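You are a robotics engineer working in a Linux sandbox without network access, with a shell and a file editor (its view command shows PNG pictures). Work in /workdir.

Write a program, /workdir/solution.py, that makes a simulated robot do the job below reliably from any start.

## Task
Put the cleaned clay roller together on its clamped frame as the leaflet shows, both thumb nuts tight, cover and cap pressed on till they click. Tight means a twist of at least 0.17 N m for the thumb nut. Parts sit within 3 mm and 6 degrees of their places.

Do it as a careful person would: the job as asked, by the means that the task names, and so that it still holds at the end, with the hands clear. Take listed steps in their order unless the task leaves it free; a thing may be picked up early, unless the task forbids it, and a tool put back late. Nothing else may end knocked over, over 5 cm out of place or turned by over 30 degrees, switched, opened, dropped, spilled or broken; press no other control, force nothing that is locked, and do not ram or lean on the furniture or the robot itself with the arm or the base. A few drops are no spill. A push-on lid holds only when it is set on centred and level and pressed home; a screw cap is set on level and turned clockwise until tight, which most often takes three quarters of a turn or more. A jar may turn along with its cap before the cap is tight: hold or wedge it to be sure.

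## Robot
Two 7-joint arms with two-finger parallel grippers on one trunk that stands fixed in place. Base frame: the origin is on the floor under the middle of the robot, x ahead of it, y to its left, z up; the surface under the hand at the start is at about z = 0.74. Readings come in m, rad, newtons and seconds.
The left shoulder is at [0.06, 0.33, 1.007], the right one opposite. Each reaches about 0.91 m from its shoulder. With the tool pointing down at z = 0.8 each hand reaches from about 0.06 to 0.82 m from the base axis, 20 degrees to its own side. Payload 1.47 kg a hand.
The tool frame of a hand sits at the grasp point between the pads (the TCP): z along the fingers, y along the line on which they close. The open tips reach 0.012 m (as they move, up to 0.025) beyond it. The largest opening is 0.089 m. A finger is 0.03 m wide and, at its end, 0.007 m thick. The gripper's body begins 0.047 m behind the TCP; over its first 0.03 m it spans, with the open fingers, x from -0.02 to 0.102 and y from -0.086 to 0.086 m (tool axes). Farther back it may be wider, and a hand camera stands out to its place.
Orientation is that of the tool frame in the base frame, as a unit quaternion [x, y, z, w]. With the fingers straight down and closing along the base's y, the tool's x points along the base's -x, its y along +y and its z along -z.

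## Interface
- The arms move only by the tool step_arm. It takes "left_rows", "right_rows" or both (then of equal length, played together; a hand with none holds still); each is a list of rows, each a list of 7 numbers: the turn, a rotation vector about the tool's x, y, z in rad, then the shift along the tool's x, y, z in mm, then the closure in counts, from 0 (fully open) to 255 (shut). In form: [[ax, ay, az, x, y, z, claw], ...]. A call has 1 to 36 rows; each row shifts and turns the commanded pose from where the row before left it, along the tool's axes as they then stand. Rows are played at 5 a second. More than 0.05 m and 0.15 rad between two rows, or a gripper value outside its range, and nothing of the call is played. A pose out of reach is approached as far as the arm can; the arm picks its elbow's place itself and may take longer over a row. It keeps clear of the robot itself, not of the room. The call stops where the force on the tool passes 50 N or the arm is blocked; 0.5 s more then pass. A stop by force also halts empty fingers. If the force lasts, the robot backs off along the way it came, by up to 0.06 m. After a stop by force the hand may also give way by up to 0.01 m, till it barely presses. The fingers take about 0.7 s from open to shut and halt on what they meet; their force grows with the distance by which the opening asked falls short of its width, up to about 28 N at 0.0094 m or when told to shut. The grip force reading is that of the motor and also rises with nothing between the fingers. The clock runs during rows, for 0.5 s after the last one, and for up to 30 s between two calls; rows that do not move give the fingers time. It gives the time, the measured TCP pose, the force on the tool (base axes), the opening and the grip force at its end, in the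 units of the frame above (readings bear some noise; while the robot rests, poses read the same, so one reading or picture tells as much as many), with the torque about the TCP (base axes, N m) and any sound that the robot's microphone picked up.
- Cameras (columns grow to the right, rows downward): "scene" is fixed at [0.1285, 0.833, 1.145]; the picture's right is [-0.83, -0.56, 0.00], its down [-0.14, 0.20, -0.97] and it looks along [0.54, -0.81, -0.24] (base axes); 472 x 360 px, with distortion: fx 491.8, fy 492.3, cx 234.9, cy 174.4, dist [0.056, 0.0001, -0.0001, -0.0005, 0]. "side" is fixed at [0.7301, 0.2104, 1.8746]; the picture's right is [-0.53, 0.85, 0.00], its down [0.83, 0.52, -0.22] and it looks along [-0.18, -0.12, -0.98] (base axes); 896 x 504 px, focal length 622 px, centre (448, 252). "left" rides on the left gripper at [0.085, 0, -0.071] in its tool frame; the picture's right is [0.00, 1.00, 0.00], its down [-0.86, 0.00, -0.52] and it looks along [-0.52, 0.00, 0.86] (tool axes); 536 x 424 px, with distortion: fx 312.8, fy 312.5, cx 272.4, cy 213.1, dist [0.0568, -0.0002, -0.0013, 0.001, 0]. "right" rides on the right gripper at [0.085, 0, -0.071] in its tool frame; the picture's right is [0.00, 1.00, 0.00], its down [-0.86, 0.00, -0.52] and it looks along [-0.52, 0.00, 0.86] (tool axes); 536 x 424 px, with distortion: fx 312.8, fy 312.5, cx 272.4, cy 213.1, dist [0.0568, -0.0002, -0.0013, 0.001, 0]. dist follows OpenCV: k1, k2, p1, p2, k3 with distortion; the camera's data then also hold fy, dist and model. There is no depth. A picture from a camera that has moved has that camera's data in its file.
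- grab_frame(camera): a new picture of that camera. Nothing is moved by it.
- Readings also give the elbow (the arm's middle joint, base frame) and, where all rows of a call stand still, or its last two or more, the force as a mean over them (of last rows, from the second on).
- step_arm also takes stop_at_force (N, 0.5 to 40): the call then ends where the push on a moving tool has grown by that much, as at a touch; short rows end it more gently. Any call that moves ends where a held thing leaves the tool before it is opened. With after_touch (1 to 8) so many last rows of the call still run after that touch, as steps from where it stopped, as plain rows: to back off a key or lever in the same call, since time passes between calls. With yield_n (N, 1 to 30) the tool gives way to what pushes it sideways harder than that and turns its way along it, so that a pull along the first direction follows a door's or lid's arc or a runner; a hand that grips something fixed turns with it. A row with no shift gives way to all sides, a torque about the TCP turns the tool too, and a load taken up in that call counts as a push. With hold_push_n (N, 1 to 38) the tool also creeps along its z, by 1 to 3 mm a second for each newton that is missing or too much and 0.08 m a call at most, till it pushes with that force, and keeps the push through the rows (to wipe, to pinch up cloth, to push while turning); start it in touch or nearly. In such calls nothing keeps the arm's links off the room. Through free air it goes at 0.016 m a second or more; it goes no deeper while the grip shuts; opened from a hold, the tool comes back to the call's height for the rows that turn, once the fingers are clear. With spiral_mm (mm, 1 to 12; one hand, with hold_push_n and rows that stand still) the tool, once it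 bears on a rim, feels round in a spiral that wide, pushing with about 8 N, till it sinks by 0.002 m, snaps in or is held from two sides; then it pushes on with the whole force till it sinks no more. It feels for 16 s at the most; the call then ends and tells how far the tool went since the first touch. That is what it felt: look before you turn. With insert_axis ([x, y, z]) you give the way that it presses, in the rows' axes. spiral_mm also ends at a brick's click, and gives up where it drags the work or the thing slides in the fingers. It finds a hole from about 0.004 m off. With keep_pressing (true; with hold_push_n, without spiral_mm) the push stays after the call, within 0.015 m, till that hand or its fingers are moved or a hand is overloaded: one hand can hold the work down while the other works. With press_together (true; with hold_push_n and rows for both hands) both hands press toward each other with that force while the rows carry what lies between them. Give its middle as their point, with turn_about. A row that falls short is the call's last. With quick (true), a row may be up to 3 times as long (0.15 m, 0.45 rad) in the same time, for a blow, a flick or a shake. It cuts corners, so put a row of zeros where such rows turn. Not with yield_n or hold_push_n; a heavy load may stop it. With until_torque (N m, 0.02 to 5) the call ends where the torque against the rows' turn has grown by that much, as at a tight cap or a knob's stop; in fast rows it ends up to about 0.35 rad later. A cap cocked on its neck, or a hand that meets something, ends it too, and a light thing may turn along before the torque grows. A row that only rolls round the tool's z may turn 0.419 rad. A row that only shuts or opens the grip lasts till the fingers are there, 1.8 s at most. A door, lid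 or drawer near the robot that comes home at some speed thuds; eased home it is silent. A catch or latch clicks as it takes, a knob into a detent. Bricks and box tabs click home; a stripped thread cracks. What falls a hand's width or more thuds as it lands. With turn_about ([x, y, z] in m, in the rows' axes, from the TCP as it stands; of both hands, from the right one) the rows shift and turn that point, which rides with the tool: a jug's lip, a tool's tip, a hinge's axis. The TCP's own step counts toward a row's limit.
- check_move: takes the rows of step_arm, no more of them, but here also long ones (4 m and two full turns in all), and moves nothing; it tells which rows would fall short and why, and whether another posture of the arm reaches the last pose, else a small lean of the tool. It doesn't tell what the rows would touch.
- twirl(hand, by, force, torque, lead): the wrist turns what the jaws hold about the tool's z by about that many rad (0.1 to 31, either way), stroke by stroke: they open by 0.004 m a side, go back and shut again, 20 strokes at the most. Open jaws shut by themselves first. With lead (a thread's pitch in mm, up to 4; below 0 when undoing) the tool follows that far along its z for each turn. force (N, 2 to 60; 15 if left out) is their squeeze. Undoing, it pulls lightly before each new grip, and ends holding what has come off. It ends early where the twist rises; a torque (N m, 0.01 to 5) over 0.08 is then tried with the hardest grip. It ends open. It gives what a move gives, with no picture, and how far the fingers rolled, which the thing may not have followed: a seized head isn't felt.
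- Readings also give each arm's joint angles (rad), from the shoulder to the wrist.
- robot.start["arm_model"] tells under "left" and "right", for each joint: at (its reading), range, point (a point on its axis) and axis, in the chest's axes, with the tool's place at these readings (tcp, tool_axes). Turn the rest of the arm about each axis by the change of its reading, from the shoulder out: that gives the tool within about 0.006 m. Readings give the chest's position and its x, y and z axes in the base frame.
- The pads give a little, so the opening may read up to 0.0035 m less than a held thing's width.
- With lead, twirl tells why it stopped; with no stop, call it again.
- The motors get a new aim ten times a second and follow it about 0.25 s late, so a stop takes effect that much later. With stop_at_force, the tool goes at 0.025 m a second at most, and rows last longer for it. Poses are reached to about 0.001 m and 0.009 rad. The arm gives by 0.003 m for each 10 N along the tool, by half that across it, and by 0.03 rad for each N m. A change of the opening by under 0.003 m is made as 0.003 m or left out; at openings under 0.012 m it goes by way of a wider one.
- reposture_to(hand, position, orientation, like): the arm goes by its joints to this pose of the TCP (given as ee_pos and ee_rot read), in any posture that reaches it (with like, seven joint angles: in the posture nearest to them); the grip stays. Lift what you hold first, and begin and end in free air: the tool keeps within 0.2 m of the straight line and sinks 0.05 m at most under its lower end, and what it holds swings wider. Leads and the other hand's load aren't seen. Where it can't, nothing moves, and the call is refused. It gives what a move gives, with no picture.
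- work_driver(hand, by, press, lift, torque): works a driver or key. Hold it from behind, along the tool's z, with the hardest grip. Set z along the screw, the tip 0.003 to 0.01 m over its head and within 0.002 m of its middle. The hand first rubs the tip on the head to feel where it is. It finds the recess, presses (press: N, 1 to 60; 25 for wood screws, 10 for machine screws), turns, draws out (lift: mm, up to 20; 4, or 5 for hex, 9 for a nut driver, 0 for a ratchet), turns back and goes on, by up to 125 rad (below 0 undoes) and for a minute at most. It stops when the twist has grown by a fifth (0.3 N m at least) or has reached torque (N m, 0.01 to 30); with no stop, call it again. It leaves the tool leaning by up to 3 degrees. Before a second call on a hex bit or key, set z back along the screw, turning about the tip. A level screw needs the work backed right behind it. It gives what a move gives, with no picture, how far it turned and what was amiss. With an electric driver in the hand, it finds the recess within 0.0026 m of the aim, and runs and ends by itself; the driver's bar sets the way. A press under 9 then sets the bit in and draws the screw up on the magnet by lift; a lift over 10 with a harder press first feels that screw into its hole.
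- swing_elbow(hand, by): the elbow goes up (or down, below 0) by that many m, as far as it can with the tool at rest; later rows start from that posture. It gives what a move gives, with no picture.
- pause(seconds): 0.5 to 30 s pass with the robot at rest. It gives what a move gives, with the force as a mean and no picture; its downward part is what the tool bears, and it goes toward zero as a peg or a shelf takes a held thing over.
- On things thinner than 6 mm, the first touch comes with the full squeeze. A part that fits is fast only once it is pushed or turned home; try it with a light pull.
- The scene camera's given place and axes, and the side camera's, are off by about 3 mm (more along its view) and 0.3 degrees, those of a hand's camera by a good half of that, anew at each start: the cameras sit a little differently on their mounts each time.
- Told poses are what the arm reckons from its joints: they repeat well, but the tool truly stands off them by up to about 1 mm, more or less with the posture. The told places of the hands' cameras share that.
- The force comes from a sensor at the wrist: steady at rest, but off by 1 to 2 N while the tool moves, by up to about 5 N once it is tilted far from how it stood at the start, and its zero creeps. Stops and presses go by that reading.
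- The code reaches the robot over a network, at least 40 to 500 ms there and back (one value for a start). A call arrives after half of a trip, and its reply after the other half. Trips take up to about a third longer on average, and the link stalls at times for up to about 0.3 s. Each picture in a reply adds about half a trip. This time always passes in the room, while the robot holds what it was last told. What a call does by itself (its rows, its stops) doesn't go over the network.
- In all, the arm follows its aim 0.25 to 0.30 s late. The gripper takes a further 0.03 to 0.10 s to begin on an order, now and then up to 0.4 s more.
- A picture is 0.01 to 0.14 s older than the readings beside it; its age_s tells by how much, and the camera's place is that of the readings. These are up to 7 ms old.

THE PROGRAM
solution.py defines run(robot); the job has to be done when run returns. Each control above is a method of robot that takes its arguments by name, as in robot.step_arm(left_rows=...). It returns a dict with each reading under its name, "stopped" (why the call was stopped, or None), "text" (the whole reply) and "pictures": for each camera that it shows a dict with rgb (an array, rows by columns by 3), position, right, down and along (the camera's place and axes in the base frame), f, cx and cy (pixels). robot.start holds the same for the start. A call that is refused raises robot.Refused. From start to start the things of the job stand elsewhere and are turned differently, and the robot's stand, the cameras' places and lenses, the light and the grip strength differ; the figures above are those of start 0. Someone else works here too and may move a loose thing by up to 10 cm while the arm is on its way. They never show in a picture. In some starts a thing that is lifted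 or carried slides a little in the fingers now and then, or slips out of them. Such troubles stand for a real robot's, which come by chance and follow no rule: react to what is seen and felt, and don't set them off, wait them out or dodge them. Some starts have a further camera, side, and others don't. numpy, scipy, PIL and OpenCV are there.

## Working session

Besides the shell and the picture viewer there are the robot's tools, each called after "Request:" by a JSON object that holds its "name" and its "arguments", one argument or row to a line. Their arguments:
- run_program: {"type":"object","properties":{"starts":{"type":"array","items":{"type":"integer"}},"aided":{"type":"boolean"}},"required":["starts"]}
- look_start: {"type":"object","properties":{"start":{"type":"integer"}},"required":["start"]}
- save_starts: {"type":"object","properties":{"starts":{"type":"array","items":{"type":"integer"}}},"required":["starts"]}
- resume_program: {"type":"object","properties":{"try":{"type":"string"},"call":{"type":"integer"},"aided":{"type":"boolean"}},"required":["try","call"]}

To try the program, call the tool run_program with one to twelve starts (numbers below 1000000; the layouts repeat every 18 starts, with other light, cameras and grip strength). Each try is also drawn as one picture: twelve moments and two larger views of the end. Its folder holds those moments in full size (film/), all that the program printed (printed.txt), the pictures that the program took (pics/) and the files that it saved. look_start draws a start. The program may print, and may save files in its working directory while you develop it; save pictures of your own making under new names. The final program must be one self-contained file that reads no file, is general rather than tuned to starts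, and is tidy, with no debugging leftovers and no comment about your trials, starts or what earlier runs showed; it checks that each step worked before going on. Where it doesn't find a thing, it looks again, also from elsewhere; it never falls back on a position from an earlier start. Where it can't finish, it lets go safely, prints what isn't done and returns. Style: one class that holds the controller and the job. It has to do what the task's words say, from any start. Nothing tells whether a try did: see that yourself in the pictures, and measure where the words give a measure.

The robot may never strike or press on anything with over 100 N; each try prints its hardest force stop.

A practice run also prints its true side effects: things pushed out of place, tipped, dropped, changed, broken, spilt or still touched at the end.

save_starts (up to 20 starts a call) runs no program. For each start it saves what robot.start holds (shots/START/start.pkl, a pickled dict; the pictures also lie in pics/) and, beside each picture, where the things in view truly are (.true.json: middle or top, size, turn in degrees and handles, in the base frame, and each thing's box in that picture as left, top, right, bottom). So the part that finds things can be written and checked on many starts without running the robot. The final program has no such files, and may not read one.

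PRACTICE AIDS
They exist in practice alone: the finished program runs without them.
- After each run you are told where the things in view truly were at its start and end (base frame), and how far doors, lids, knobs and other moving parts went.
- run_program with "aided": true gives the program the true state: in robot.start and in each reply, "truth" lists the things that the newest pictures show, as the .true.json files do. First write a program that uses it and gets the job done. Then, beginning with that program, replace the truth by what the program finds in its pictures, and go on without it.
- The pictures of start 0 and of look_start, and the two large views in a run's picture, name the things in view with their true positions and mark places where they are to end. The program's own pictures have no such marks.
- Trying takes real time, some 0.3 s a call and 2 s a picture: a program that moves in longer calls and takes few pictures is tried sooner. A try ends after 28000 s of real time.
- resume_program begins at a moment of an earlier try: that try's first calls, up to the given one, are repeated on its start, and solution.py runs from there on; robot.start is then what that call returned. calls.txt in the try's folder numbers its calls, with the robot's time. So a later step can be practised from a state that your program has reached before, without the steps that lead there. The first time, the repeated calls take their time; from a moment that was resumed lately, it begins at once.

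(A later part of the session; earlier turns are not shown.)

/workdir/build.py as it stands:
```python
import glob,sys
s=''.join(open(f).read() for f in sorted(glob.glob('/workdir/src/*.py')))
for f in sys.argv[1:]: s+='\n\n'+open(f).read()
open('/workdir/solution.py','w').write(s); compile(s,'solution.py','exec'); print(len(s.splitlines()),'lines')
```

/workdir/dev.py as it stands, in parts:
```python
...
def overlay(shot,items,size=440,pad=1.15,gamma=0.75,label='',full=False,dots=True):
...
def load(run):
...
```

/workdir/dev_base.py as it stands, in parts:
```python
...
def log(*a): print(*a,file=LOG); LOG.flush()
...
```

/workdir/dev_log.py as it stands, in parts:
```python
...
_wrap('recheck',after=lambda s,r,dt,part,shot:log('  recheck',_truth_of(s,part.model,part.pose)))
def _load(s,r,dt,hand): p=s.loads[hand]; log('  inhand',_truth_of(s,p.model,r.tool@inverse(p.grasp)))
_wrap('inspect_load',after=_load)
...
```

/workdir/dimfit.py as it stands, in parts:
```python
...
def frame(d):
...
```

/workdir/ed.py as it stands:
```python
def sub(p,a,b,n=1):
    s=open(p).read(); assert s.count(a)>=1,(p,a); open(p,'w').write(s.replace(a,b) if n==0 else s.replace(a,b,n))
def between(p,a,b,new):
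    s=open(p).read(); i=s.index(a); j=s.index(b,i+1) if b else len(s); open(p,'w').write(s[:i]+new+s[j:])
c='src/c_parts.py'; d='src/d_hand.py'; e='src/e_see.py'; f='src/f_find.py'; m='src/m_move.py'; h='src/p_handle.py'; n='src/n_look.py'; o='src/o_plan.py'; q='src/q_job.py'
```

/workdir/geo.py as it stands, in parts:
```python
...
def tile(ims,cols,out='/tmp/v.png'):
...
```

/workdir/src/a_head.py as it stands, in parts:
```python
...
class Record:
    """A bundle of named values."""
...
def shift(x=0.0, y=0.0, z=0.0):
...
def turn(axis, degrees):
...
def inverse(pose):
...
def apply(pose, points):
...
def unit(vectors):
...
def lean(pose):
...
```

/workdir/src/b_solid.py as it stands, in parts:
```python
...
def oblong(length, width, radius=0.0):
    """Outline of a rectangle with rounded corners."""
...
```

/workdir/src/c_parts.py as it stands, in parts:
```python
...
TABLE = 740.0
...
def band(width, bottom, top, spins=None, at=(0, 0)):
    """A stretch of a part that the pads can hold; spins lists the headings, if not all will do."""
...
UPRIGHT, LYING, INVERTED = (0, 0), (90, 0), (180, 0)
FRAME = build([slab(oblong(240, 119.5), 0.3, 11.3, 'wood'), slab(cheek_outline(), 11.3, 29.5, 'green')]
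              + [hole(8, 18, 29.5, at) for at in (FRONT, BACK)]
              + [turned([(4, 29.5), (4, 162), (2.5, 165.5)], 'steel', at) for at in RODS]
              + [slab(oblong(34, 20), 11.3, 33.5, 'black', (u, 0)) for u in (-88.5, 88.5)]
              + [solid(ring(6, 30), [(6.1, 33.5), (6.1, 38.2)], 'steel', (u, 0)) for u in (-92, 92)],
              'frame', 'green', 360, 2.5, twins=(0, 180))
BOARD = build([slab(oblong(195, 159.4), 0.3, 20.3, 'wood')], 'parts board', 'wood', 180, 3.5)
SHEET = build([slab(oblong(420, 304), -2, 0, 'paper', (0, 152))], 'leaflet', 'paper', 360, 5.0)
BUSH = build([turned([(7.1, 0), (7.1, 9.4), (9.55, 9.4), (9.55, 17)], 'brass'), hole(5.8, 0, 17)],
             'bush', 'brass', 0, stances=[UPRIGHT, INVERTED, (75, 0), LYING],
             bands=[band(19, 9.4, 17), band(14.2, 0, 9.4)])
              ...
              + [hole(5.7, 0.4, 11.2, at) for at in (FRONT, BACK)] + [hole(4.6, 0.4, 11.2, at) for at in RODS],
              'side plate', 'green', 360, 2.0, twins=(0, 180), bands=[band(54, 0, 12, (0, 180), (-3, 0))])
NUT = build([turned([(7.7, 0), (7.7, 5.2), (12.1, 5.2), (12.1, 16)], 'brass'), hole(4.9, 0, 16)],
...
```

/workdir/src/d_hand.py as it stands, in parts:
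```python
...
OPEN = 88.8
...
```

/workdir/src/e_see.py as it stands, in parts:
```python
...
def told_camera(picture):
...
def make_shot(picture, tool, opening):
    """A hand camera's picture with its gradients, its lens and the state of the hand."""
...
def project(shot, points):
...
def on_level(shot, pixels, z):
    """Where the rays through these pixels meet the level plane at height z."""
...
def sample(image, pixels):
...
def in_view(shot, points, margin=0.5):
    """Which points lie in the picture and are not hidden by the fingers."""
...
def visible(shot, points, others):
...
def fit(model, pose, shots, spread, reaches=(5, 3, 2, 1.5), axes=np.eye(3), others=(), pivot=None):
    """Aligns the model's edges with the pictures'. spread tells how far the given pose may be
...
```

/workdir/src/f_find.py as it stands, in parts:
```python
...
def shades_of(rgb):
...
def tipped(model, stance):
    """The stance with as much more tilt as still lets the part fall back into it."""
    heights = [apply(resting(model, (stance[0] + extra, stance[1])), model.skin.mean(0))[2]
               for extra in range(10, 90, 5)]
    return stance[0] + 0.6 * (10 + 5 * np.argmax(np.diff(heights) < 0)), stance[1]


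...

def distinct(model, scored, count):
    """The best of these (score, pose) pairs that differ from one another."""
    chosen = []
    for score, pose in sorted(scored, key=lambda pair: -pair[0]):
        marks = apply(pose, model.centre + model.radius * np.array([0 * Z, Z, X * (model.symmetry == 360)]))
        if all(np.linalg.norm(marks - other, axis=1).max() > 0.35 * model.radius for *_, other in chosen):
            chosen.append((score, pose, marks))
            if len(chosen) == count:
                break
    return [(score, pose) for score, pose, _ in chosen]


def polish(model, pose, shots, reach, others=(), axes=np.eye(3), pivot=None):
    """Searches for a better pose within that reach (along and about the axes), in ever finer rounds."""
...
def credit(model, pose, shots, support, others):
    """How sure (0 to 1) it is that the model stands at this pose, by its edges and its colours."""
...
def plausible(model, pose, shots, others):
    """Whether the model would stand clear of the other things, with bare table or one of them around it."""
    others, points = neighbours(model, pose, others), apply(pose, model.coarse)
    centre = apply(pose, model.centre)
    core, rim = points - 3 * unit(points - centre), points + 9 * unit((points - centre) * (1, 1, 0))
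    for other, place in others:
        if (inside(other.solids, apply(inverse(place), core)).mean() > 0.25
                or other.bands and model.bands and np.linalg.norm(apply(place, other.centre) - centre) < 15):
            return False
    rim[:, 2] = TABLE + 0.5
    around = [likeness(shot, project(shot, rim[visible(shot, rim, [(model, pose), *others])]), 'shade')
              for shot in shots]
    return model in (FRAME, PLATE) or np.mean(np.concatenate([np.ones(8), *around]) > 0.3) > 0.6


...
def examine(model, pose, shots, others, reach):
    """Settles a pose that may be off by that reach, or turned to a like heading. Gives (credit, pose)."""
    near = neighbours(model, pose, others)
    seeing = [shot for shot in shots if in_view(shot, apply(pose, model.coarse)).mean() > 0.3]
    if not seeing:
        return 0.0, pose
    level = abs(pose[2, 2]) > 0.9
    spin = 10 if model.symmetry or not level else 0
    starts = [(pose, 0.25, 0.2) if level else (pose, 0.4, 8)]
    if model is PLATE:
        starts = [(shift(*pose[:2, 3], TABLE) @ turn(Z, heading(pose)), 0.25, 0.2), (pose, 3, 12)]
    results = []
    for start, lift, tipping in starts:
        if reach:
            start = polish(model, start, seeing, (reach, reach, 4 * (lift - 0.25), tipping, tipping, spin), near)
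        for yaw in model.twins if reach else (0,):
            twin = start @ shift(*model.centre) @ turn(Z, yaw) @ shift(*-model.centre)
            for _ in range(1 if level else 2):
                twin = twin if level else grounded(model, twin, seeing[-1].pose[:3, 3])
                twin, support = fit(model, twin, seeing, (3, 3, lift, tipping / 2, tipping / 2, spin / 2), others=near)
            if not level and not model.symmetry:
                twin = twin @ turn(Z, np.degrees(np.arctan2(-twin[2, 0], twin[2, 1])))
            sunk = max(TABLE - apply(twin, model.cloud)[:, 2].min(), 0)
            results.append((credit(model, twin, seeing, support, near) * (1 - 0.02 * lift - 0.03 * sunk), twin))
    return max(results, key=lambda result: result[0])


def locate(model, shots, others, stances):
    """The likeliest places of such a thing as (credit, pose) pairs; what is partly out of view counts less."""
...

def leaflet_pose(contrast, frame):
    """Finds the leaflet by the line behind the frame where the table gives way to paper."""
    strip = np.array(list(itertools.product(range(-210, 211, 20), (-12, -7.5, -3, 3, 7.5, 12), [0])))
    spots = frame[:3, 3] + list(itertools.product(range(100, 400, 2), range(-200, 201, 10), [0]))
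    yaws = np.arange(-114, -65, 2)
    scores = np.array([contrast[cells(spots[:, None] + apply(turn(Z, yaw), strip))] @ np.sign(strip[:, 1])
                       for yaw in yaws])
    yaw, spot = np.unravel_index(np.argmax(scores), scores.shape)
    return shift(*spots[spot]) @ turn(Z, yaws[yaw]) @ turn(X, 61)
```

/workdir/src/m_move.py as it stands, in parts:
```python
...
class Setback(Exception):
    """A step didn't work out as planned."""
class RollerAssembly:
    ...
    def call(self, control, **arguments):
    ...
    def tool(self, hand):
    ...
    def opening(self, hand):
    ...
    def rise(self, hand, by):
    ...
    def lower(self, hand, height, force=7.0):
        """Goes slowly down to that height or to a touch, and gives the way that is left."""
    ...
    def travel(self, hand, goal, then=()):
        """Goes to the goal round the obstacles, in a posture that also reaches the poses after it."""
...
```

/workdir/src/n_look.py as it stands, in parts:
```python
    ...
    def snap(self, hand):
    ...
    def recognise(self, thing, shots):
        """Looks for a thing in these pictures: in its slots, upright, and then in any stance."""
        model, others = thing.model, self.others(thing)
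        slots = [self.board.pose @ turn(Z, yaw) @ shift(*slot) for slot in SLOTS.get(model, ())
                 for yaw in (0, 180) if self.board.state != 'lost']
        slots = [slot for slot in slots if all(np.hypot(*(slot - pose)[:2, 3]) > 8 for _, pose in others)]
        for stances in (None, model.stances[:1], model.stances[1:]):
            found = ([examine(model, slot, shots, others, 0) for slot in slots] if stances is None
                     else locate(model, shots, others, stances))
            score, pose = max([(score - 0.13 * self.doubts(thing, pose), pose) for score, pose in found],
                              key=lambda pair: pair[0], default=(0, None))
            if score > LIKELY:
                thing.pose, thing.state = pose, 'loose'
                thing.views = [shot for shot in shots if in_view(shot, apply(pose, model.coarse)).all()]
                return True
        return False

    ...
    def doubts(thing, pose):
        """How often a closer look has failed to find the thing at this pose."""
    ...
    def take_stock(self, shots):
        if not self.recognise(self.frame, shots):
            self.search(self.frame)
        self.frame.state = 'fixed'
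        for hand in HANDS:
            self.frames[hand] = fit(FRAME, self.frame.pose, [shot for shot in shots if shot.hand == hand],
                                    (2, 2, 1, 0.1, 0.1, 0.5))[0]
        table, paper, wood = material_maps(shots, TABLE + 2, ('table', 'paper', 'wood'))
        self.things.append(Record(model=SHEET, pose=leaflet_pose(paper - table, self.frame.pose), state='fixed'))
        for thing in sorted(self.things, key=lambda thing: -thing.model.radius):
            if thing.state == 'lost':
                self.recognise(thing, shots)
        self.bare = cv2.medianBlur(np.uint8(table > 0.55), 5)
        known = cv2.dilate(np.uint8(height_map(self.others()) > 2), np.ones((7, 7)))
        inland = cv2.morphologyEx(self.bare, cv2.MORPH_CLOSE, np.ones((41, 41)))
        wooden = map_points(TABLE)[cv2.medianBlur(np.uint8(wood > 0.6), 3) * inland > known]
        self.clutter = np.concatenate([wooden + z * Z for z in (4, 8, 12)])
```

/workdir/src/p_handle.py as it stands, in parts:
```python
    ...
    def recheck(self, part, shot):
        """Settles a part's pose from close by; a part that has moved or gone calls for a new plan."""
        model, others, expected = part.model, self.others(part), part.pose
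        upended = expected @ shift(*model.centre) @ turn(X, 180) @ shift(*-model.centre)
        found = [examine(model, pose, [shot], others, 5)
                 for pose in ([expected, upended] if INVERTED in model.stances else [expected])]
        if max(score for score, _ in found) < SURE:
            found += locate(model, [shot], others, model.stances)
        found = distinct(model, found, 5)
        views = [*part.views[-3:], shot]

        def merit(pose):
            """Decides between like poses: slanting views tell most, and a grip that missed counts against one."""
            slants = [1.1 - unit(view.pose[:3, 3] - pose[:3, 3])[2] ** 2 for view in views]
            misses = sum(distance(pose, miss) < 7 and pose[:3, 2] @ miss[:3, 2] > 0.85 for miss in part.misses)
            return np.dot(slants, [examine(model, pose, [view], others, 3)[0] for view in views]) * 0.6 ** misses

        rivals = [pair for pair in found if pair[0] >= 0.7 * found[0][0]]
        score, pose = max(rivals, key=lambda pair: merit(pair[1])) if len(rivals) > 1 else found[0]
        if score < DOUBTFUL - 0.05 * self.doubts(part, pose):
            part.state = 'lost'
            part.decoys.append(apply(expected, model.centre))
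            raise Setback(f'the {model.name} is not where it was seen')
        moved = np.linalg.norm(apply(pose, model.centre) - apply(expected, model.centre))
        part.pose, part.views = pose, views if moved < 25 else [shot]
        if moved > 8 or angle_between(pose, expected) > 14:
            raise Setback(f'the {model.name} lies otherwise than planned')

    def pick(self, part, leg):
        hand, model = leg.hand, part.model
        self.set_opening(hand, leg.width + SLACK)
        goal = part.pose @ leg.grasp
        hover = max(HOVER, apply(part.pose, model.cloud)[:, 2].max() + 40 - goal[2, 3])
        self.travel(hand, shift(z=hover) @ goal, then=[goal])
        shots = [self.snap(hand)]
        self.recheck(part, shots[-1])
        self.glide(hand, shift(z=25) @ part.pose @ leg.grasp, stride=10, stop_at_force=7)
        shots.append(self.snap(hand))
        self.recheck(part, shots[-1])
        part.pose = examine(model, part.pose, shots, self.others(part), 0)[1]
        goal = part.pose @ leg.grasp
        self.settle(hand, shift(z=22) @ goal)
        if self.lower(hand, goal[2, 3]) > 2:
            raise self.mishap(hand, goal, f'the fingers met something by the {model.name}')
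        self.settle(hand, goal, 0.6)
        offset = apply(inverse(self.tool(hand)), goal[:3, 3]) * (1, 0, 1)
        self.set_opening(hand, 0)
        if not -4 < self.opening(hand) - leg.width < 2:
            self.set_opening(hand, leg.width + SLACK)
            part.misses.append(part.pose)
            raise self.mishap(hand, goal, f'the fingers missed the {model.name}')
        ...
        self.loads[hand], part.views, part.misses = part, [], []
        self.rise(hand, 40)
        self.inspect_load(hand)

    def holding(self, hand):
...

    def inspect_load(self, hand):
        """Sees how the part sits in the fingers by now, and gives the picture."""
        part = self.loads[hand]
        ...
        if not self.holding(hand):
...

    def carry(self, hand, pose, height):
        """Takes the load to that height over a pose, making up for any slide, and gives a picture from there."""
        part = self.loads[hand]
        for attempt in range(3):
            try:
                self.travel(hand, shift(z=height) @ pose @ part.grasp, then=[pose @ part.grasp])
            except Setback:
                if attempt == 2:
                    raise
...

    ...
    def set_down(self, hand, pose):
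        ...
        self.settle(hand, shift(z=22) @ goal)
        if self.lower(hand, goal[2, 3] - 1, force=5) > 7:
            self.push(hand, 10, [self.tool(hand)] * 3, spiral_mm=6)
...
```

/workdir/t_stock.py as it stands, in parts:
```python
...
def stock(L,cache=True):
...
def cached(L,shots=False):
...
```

```bash
cd /workdir && python3 - <<'E'
from ed import *
sub(c,"oblong(420, 304), -2, 0, 'paper', (0, 152))","oblong(422, 304), -2, 0, 'paper', (0, 152))")
sub(c,"""twins=(0, 180), bands=[band(54, 0, 12, (0, 180), (-3, 0))])""","""twins=(0, 180), stances=[UPRIGHT, INVERTED],
              bands=[band(width, 0, 12, (0, 180), (u, 0)) for width, u in ((54, -3), (54, -40), (66, 48))])""")
sub(f,'''def leaflet_pose(contrast, frame):
    """Finds the leaflet by the line behind the frame where the table gives way to paper."""''','''def leaflet_pose(contrast, frame, shots):
    """Finds the leaflet by the line behind the frame where the table gives way to paper, then by its edges."""''')
sub(f,"""    return shift(*spots[spot]) @ turn(Z, yaws[yaw]) @ turn(X, 61)
""","""    pose = shift(*spots[spot]) @ turn(Z, yaws[yaw]) @ turn(X, 60)
    return best_of(fit(SHEET, pose @ shift(aside), shots, (8, 8, 1, 0.2, 0.2, 2), (9, 6, 3, 2), pivot=np.zeros(3))[::-1]
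                   for aside in (-20, 0, 20))[1]
""")
sub(f,"def distinct(model",'''def best_of(scored):
    return max(scored, key=lambda pair: pair[0], default=(0.0, None))


def distinct(model''')
sub(f,"return max(results, key=lambda result: result[0])","return best_of(results)")
sub(f,"""            results.append((credit(model, twin, seeing, support, near) * (1 - 0.02 * lift - 0.03 * sunk), twin))""","""            odd = max(min(abs(lean(twin) - tilt) for tilt, _ in model.stances) - 15, 0)
            results.append((credit(model, twin, seeing, support, near) * (1 - 0.02 * lift - 0.03 * sunk - 0.02 * odd),
                            twin))""")
sub(n,"""max([(score - 0.13 * self.doubts(thing, pose), pose) for score, pose in found],
                              key=lambda pair: pair[0], default=(0, None))""","""best_of((score - 0.13 * self.doubts(thing, pose), pose) for score, pose in found)""")
sub(n,"""        self.things.append(Record(model=SHEET, pose=leaflet_pose(paper - table, self.frame.pose), state='fixed'))
""","""        scene = make_shot(self.robot.start['pictures']['scene'], shift(z=-1000), OPEN)
        scene.pose = told_camera(self.robot.start['pictures']['scene'])
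        self.things.append(Record(model=SHEET, pose=leaflet_pose(paper - table, self.frame.pose, [*shots, scene]),
                                  state='fixed'))
""")
sub(h,"found += locate(model, [shot], others, model.stances)","found += [(0.85 * score, pose) for score, pose in locate(model, [shot], others, model.stances)]")
sub(f,"stance[0] + 0.6 * (10","stance[0] + 0.45 * (10")
between(h,"    def inspect_load(","    def carry(",'''    def inspect_load(self, hand, carried=True):
        """Sees how the part sits in the fingers, and gives the picture. As long as it stands, its height
        is known; once it has been carried, it can only have slid up or down, or have swung."""
        part = self.loads[hand]
        shifted = abs(self.opening(hand) - part.width) > 2
        if shifted:
            self.call('pause', seconds=1)
        if not self.holding(hand):
            raise Setback(f'the {part.model.name} has slipped out')
        model, shot = part.model, self.snap(hand)
        pose, pivot, across = shot.tool @ inverse(part.grasp), part.grasp[:3, 3], shot.tool[:3, 1]
        level = unit(np.cross(across, Z))
        axes = np.c_[level, across, np.cross(level, across)]
        turns = (0.3, 1.2, 0.3) + 3 * bool(model.symmetry) * np.abs(pose[:3, 2] @ axes)
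        spread = (0.7, 0.5, 2, *turns) if carried else (2, 0.5, 0.3, *turns)
        starts = [polish(model, shift(z=-drop) @ pose, [shot], (1, 0, 10, 0, 14, 0), axes=axes, pivot=pivot)
                  for drop in (0, 15, 30)[:carried + 2 * shifted]]
        fits = [fit(model, start, [shot], spread, axes=axes, pivot=pivot) for start in (pose, *starts)]
        pose = max(fits, key=lambda pair: pair[1] + 0.05 * (pair is fits[0]))[0]
        part.grasp, part.width = inverse(pose) @ shot.tool, self.opening(hand)
        return shot

''')
sub(h,"""        self.rise(hand, 40)
        self.inspect_load(hand)
""","""        self.inspect_load(hand, carried=False)
        self.rise(hand, 40)
""")
sub(h,"""        for attempt in range(3):
            try:
                self.travel(hand, shift(z=height)""","""        for attempt in range(3):
            if abs(self.opening(hand) - part.width) > 2:
                self.inspect_load(hand)
            try:
                self.travel(hand, shift(z=height)""")
sub(h,"""goal[2, 3] - 1, force=5) > 7:""","""goal[2, 3] - 3, force=4) > 9:""")
sub(h,"""self.lower(hand, goal[2, 3] - 1, force=5)""","""self.lower(hand, goal[2, 3] - 3, force=4)""")
sub('dev_log.py',"def _load(s,r,dt,hand):","def _load(s,r,dt,hand,**k):")
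E
cat > /tmp/v.py <<'E'
import sys; sys.path.insert(0,'/workdir')
from t_stock import *
ims=[]
for L in (0,4,11,13):
    job,S,T=stock(L); P=job.things[-1].pose
    st=pickle.load(open(f'/workdir/shots/{L}/start.pkl','rb')); p=st['pictures']['side']
    s=make_shot(p,shift(z=9999),88); s.pose=told_camera(p); s.raw=p['rgb']
    ims.append(overlay(s,[(SHEET,P)],400))
S=load('014_start0'); s=S[19]
r=best_of(locate(BUSH,[s],[(FRAME,cached(0).frame.pose)],BUSH.stances)); print(r[0],r[1][:3,3])
ims.append(overlay(s,[(BUSH,r[1])],400,full=True))
tile(ims,3)
E
python3 /tmp/v.py; python3 plantest.py 0
```

```text
0.4282073207466998 [589.23896258 175.15076949 739.97790223]
0 [22s] bush:l5.8t30/30 bush:l4.9t15/15 - - tube:l0.4 tube:l0.3 plat:r5.4t30/30 nut:l0.6 nut:l0.5 gear:l0.6 gear:r0.9 cove:r0.3 cran:r1.1 cap:r1.2 31
```

View /tmp/v.png

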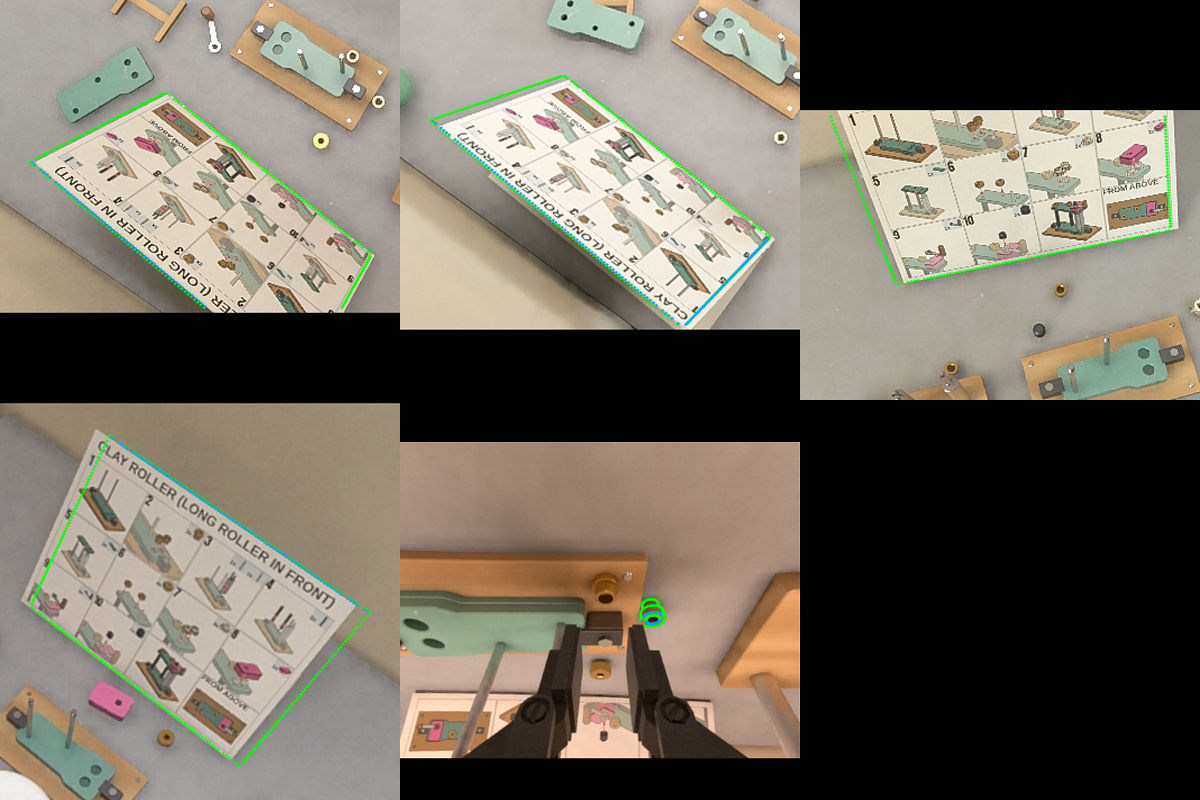

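```bash
cd /workdir && python3 - <<'E'
from ed import *
between(f,"    pose = shift(*spots[spot]) @ turn(Z, yaws[yaw]) @ turn(X, 60)",None,'''    pose = shift(*spots[spot]) @ turn(Z, yaws[yaw]) @ turn(X, 60)
    pose = fit(SHEET, pose, shots, (1, 8, 1, 0.2, 0.2, 2), (9, 6, 3, 2), pivot=np.zeros(3))[0]
    ends = np.array(list(itertools.product((-210, 210), range(10, 300, 10), [0])))

    def brighter_inside(pose):
        total = 0.0
        for shot in shots:
            seen = ends[in_view(shot, apply(pose, ends))]
            inner, outer = (shades_of(sample(shot.rgb, project(shot, apply(pose, seen * (scale, 1, 1)))))[:, 2]
                            for scale in (0.985, 1.015))
            total += np.clip(inner - outer, -0.2, 0.2).sum()
        return total

    return max((pose @ shift(aside) for aside in range(-40, 41, 2)), key=brighter_inside)
''')
sub(f,"odd = max(min(abs(lean(twin) - tilt) for tilt, _ in model.stances) - 15, 0)","odd = max(min(abs(lean(twin) - tilt) for tilt, _ in (UPRIGHT, *model.stances)) - 15, 0)")
sub(f,"""    rim[:, 2] = TABLE + 0.5
""","""    parts = [other for other in others if other[0].bands and model.bands]
    if not any(visible(shot, on_level(shot, project(shot, centre), TABLE + 1), parts) for shot in shots) and parts:
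        return False
    rim[:, 2] = TABLE + 0.5
""")
E
cat > /tmp/v.py <<'E'
import sys; sys.path.insert(0,'/workdir')
from t_stock import *
ims=[]
for L in (0,4,11,13,7,12,8,15):
    job=cached(L); P=job.things[-1].pose
    st=pickle.load(open(f'/workdir/shots/{L}/start.pkl','rb')); p=st['pictures']['side']
    s=make_shot(p,shift(z=9999),88); s.pose=told_camera(p); s.raw=p['rgb']
    ims.append(overlay(s,[(SHEET,P)],300))
tile(ims,4)
E
export OMP_NUM_THREADS=1; (python3 t_stock.py 0 1 2 3 4 5 6 7 8 > /tmp/a.txt 2>&1 &) ; timeout 560 python3 t_stock.py 9 10 11 12 13 14 15 16 17 > /tmp/b.txt 2>&1; sleep 15; cat /tmp/a.txt /tmp/b.txt | sed -E 's/ [a-z]+[0-9]+ / /g; s/ [a-z]+[0-9]+ / /g'; python3 /tmp/v.py
```

```text
0 long57 plate58 gear36(a24) leaf [186.  39.] -95 320 33
1 long60 plate51(t14) gear48 leaf [191. -73.] -84 230 30
2 long46 plate61 gear44 leaf [181. -85.] -79 302 32
3 long53 plate60 gear52 leaf [196. -51.] -81 298 38
4 long53 plate59 gear40 leaf [218.  -9.] -93 127 35
5 long45 plate51(t8) gear46 leaf [196.  69.] -98 102 35
6 long56 plate70 gear46(a29) gear40(a30) leaf [204.  34.] -97 457 38
7 long56 plate59 gear48 leaf [ 195. -133.] -85 430 36
8 long57 plate48(t4) gear36(a30) leaf [192.  32.] -95 321 31
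9 long60 plate65 gear47 leaf [186.  -1.] -92 723 34
10 long52 plate51(t7) gear45 leaf [ 204. -108.] -82 147 29
11 long44 plate64 gear37(a27) leaf [207.  47.] -95 46 29
12 long57 plate49(d4) nut50(d3) gear39(d3)(a29) crank32(d3) leaf [185.   9.] -95 569 39
13 long56 plate58 gear39 leaf [170.  15.] -90 44 32
14 long54 plate66 gear48 leaf [186.  31.] -87 305 32
15 long54 plate70 gear51 leaf [220.  46.] -95 357 36
16 long45 plate42(d9) gear45 leaf [208.  -7.] -86 184 39
17 long61 plate66 gear44 leaf [207. -21.] -90 339 31
```

View /tmp/v.png

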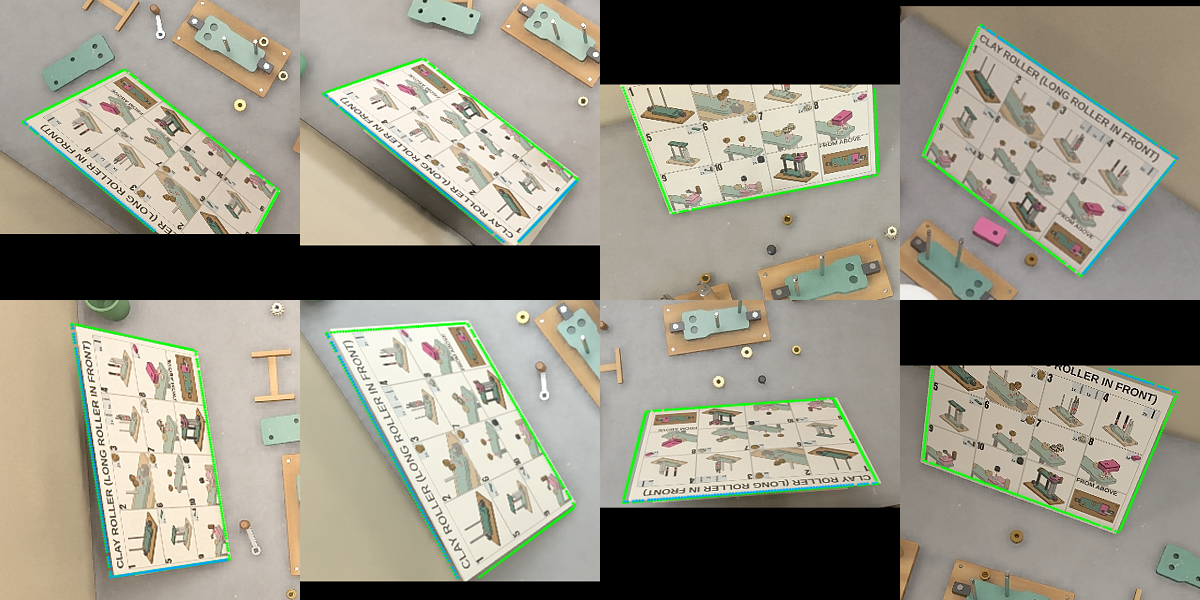

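```bash
cd /workdir && sed -i 's/twins=(0, 180), stances=\[UPRIGHT, INVERTED\],/twins=(0, 180),/' src/c_parts.py && python3 build.py dev_base.py dev_log.py; cat > sm.sh <<'E'
#!/bin/bash
# one line per run: setbacks and insertion trouble
for r in runs/$1_*; do python3 - $r <<'P'
import sys,re
L=open(sys.argv[1]+'/log.txt').read().split('\n'); out=[]; cur=''
for l in L:
    if l.startswith('====='): cur=l.split()[1]
    elif '!!' in l and ' install ' not in l or '!! install' in l and not (out and out[-1].endswith(l.split('install ')[1][-18:])): out.append(cur+':'+l.split(None,2)[2][-18:])
    elif 'spiral_mm' in l: out.append(cur+':spiral')
    elif 'hold_push_n=6' in l and '_rows=36' in l: out.append(cur+':wiggle')
    elif 'thud' in l: out.append(cur+':THUD')
    elif 'seated False' in l: out.append(cur+':unseated')
    elif 'Traceback' in l: out.append('CRASH')
    if 'passed' in l or 'blocked' in l: out.append(cur+':FORCE')
print(sys.argv[1][5:],f'last={cur}',*out)
P
done
E
chmod +x sm.sh
```

```text
1707 lines
```

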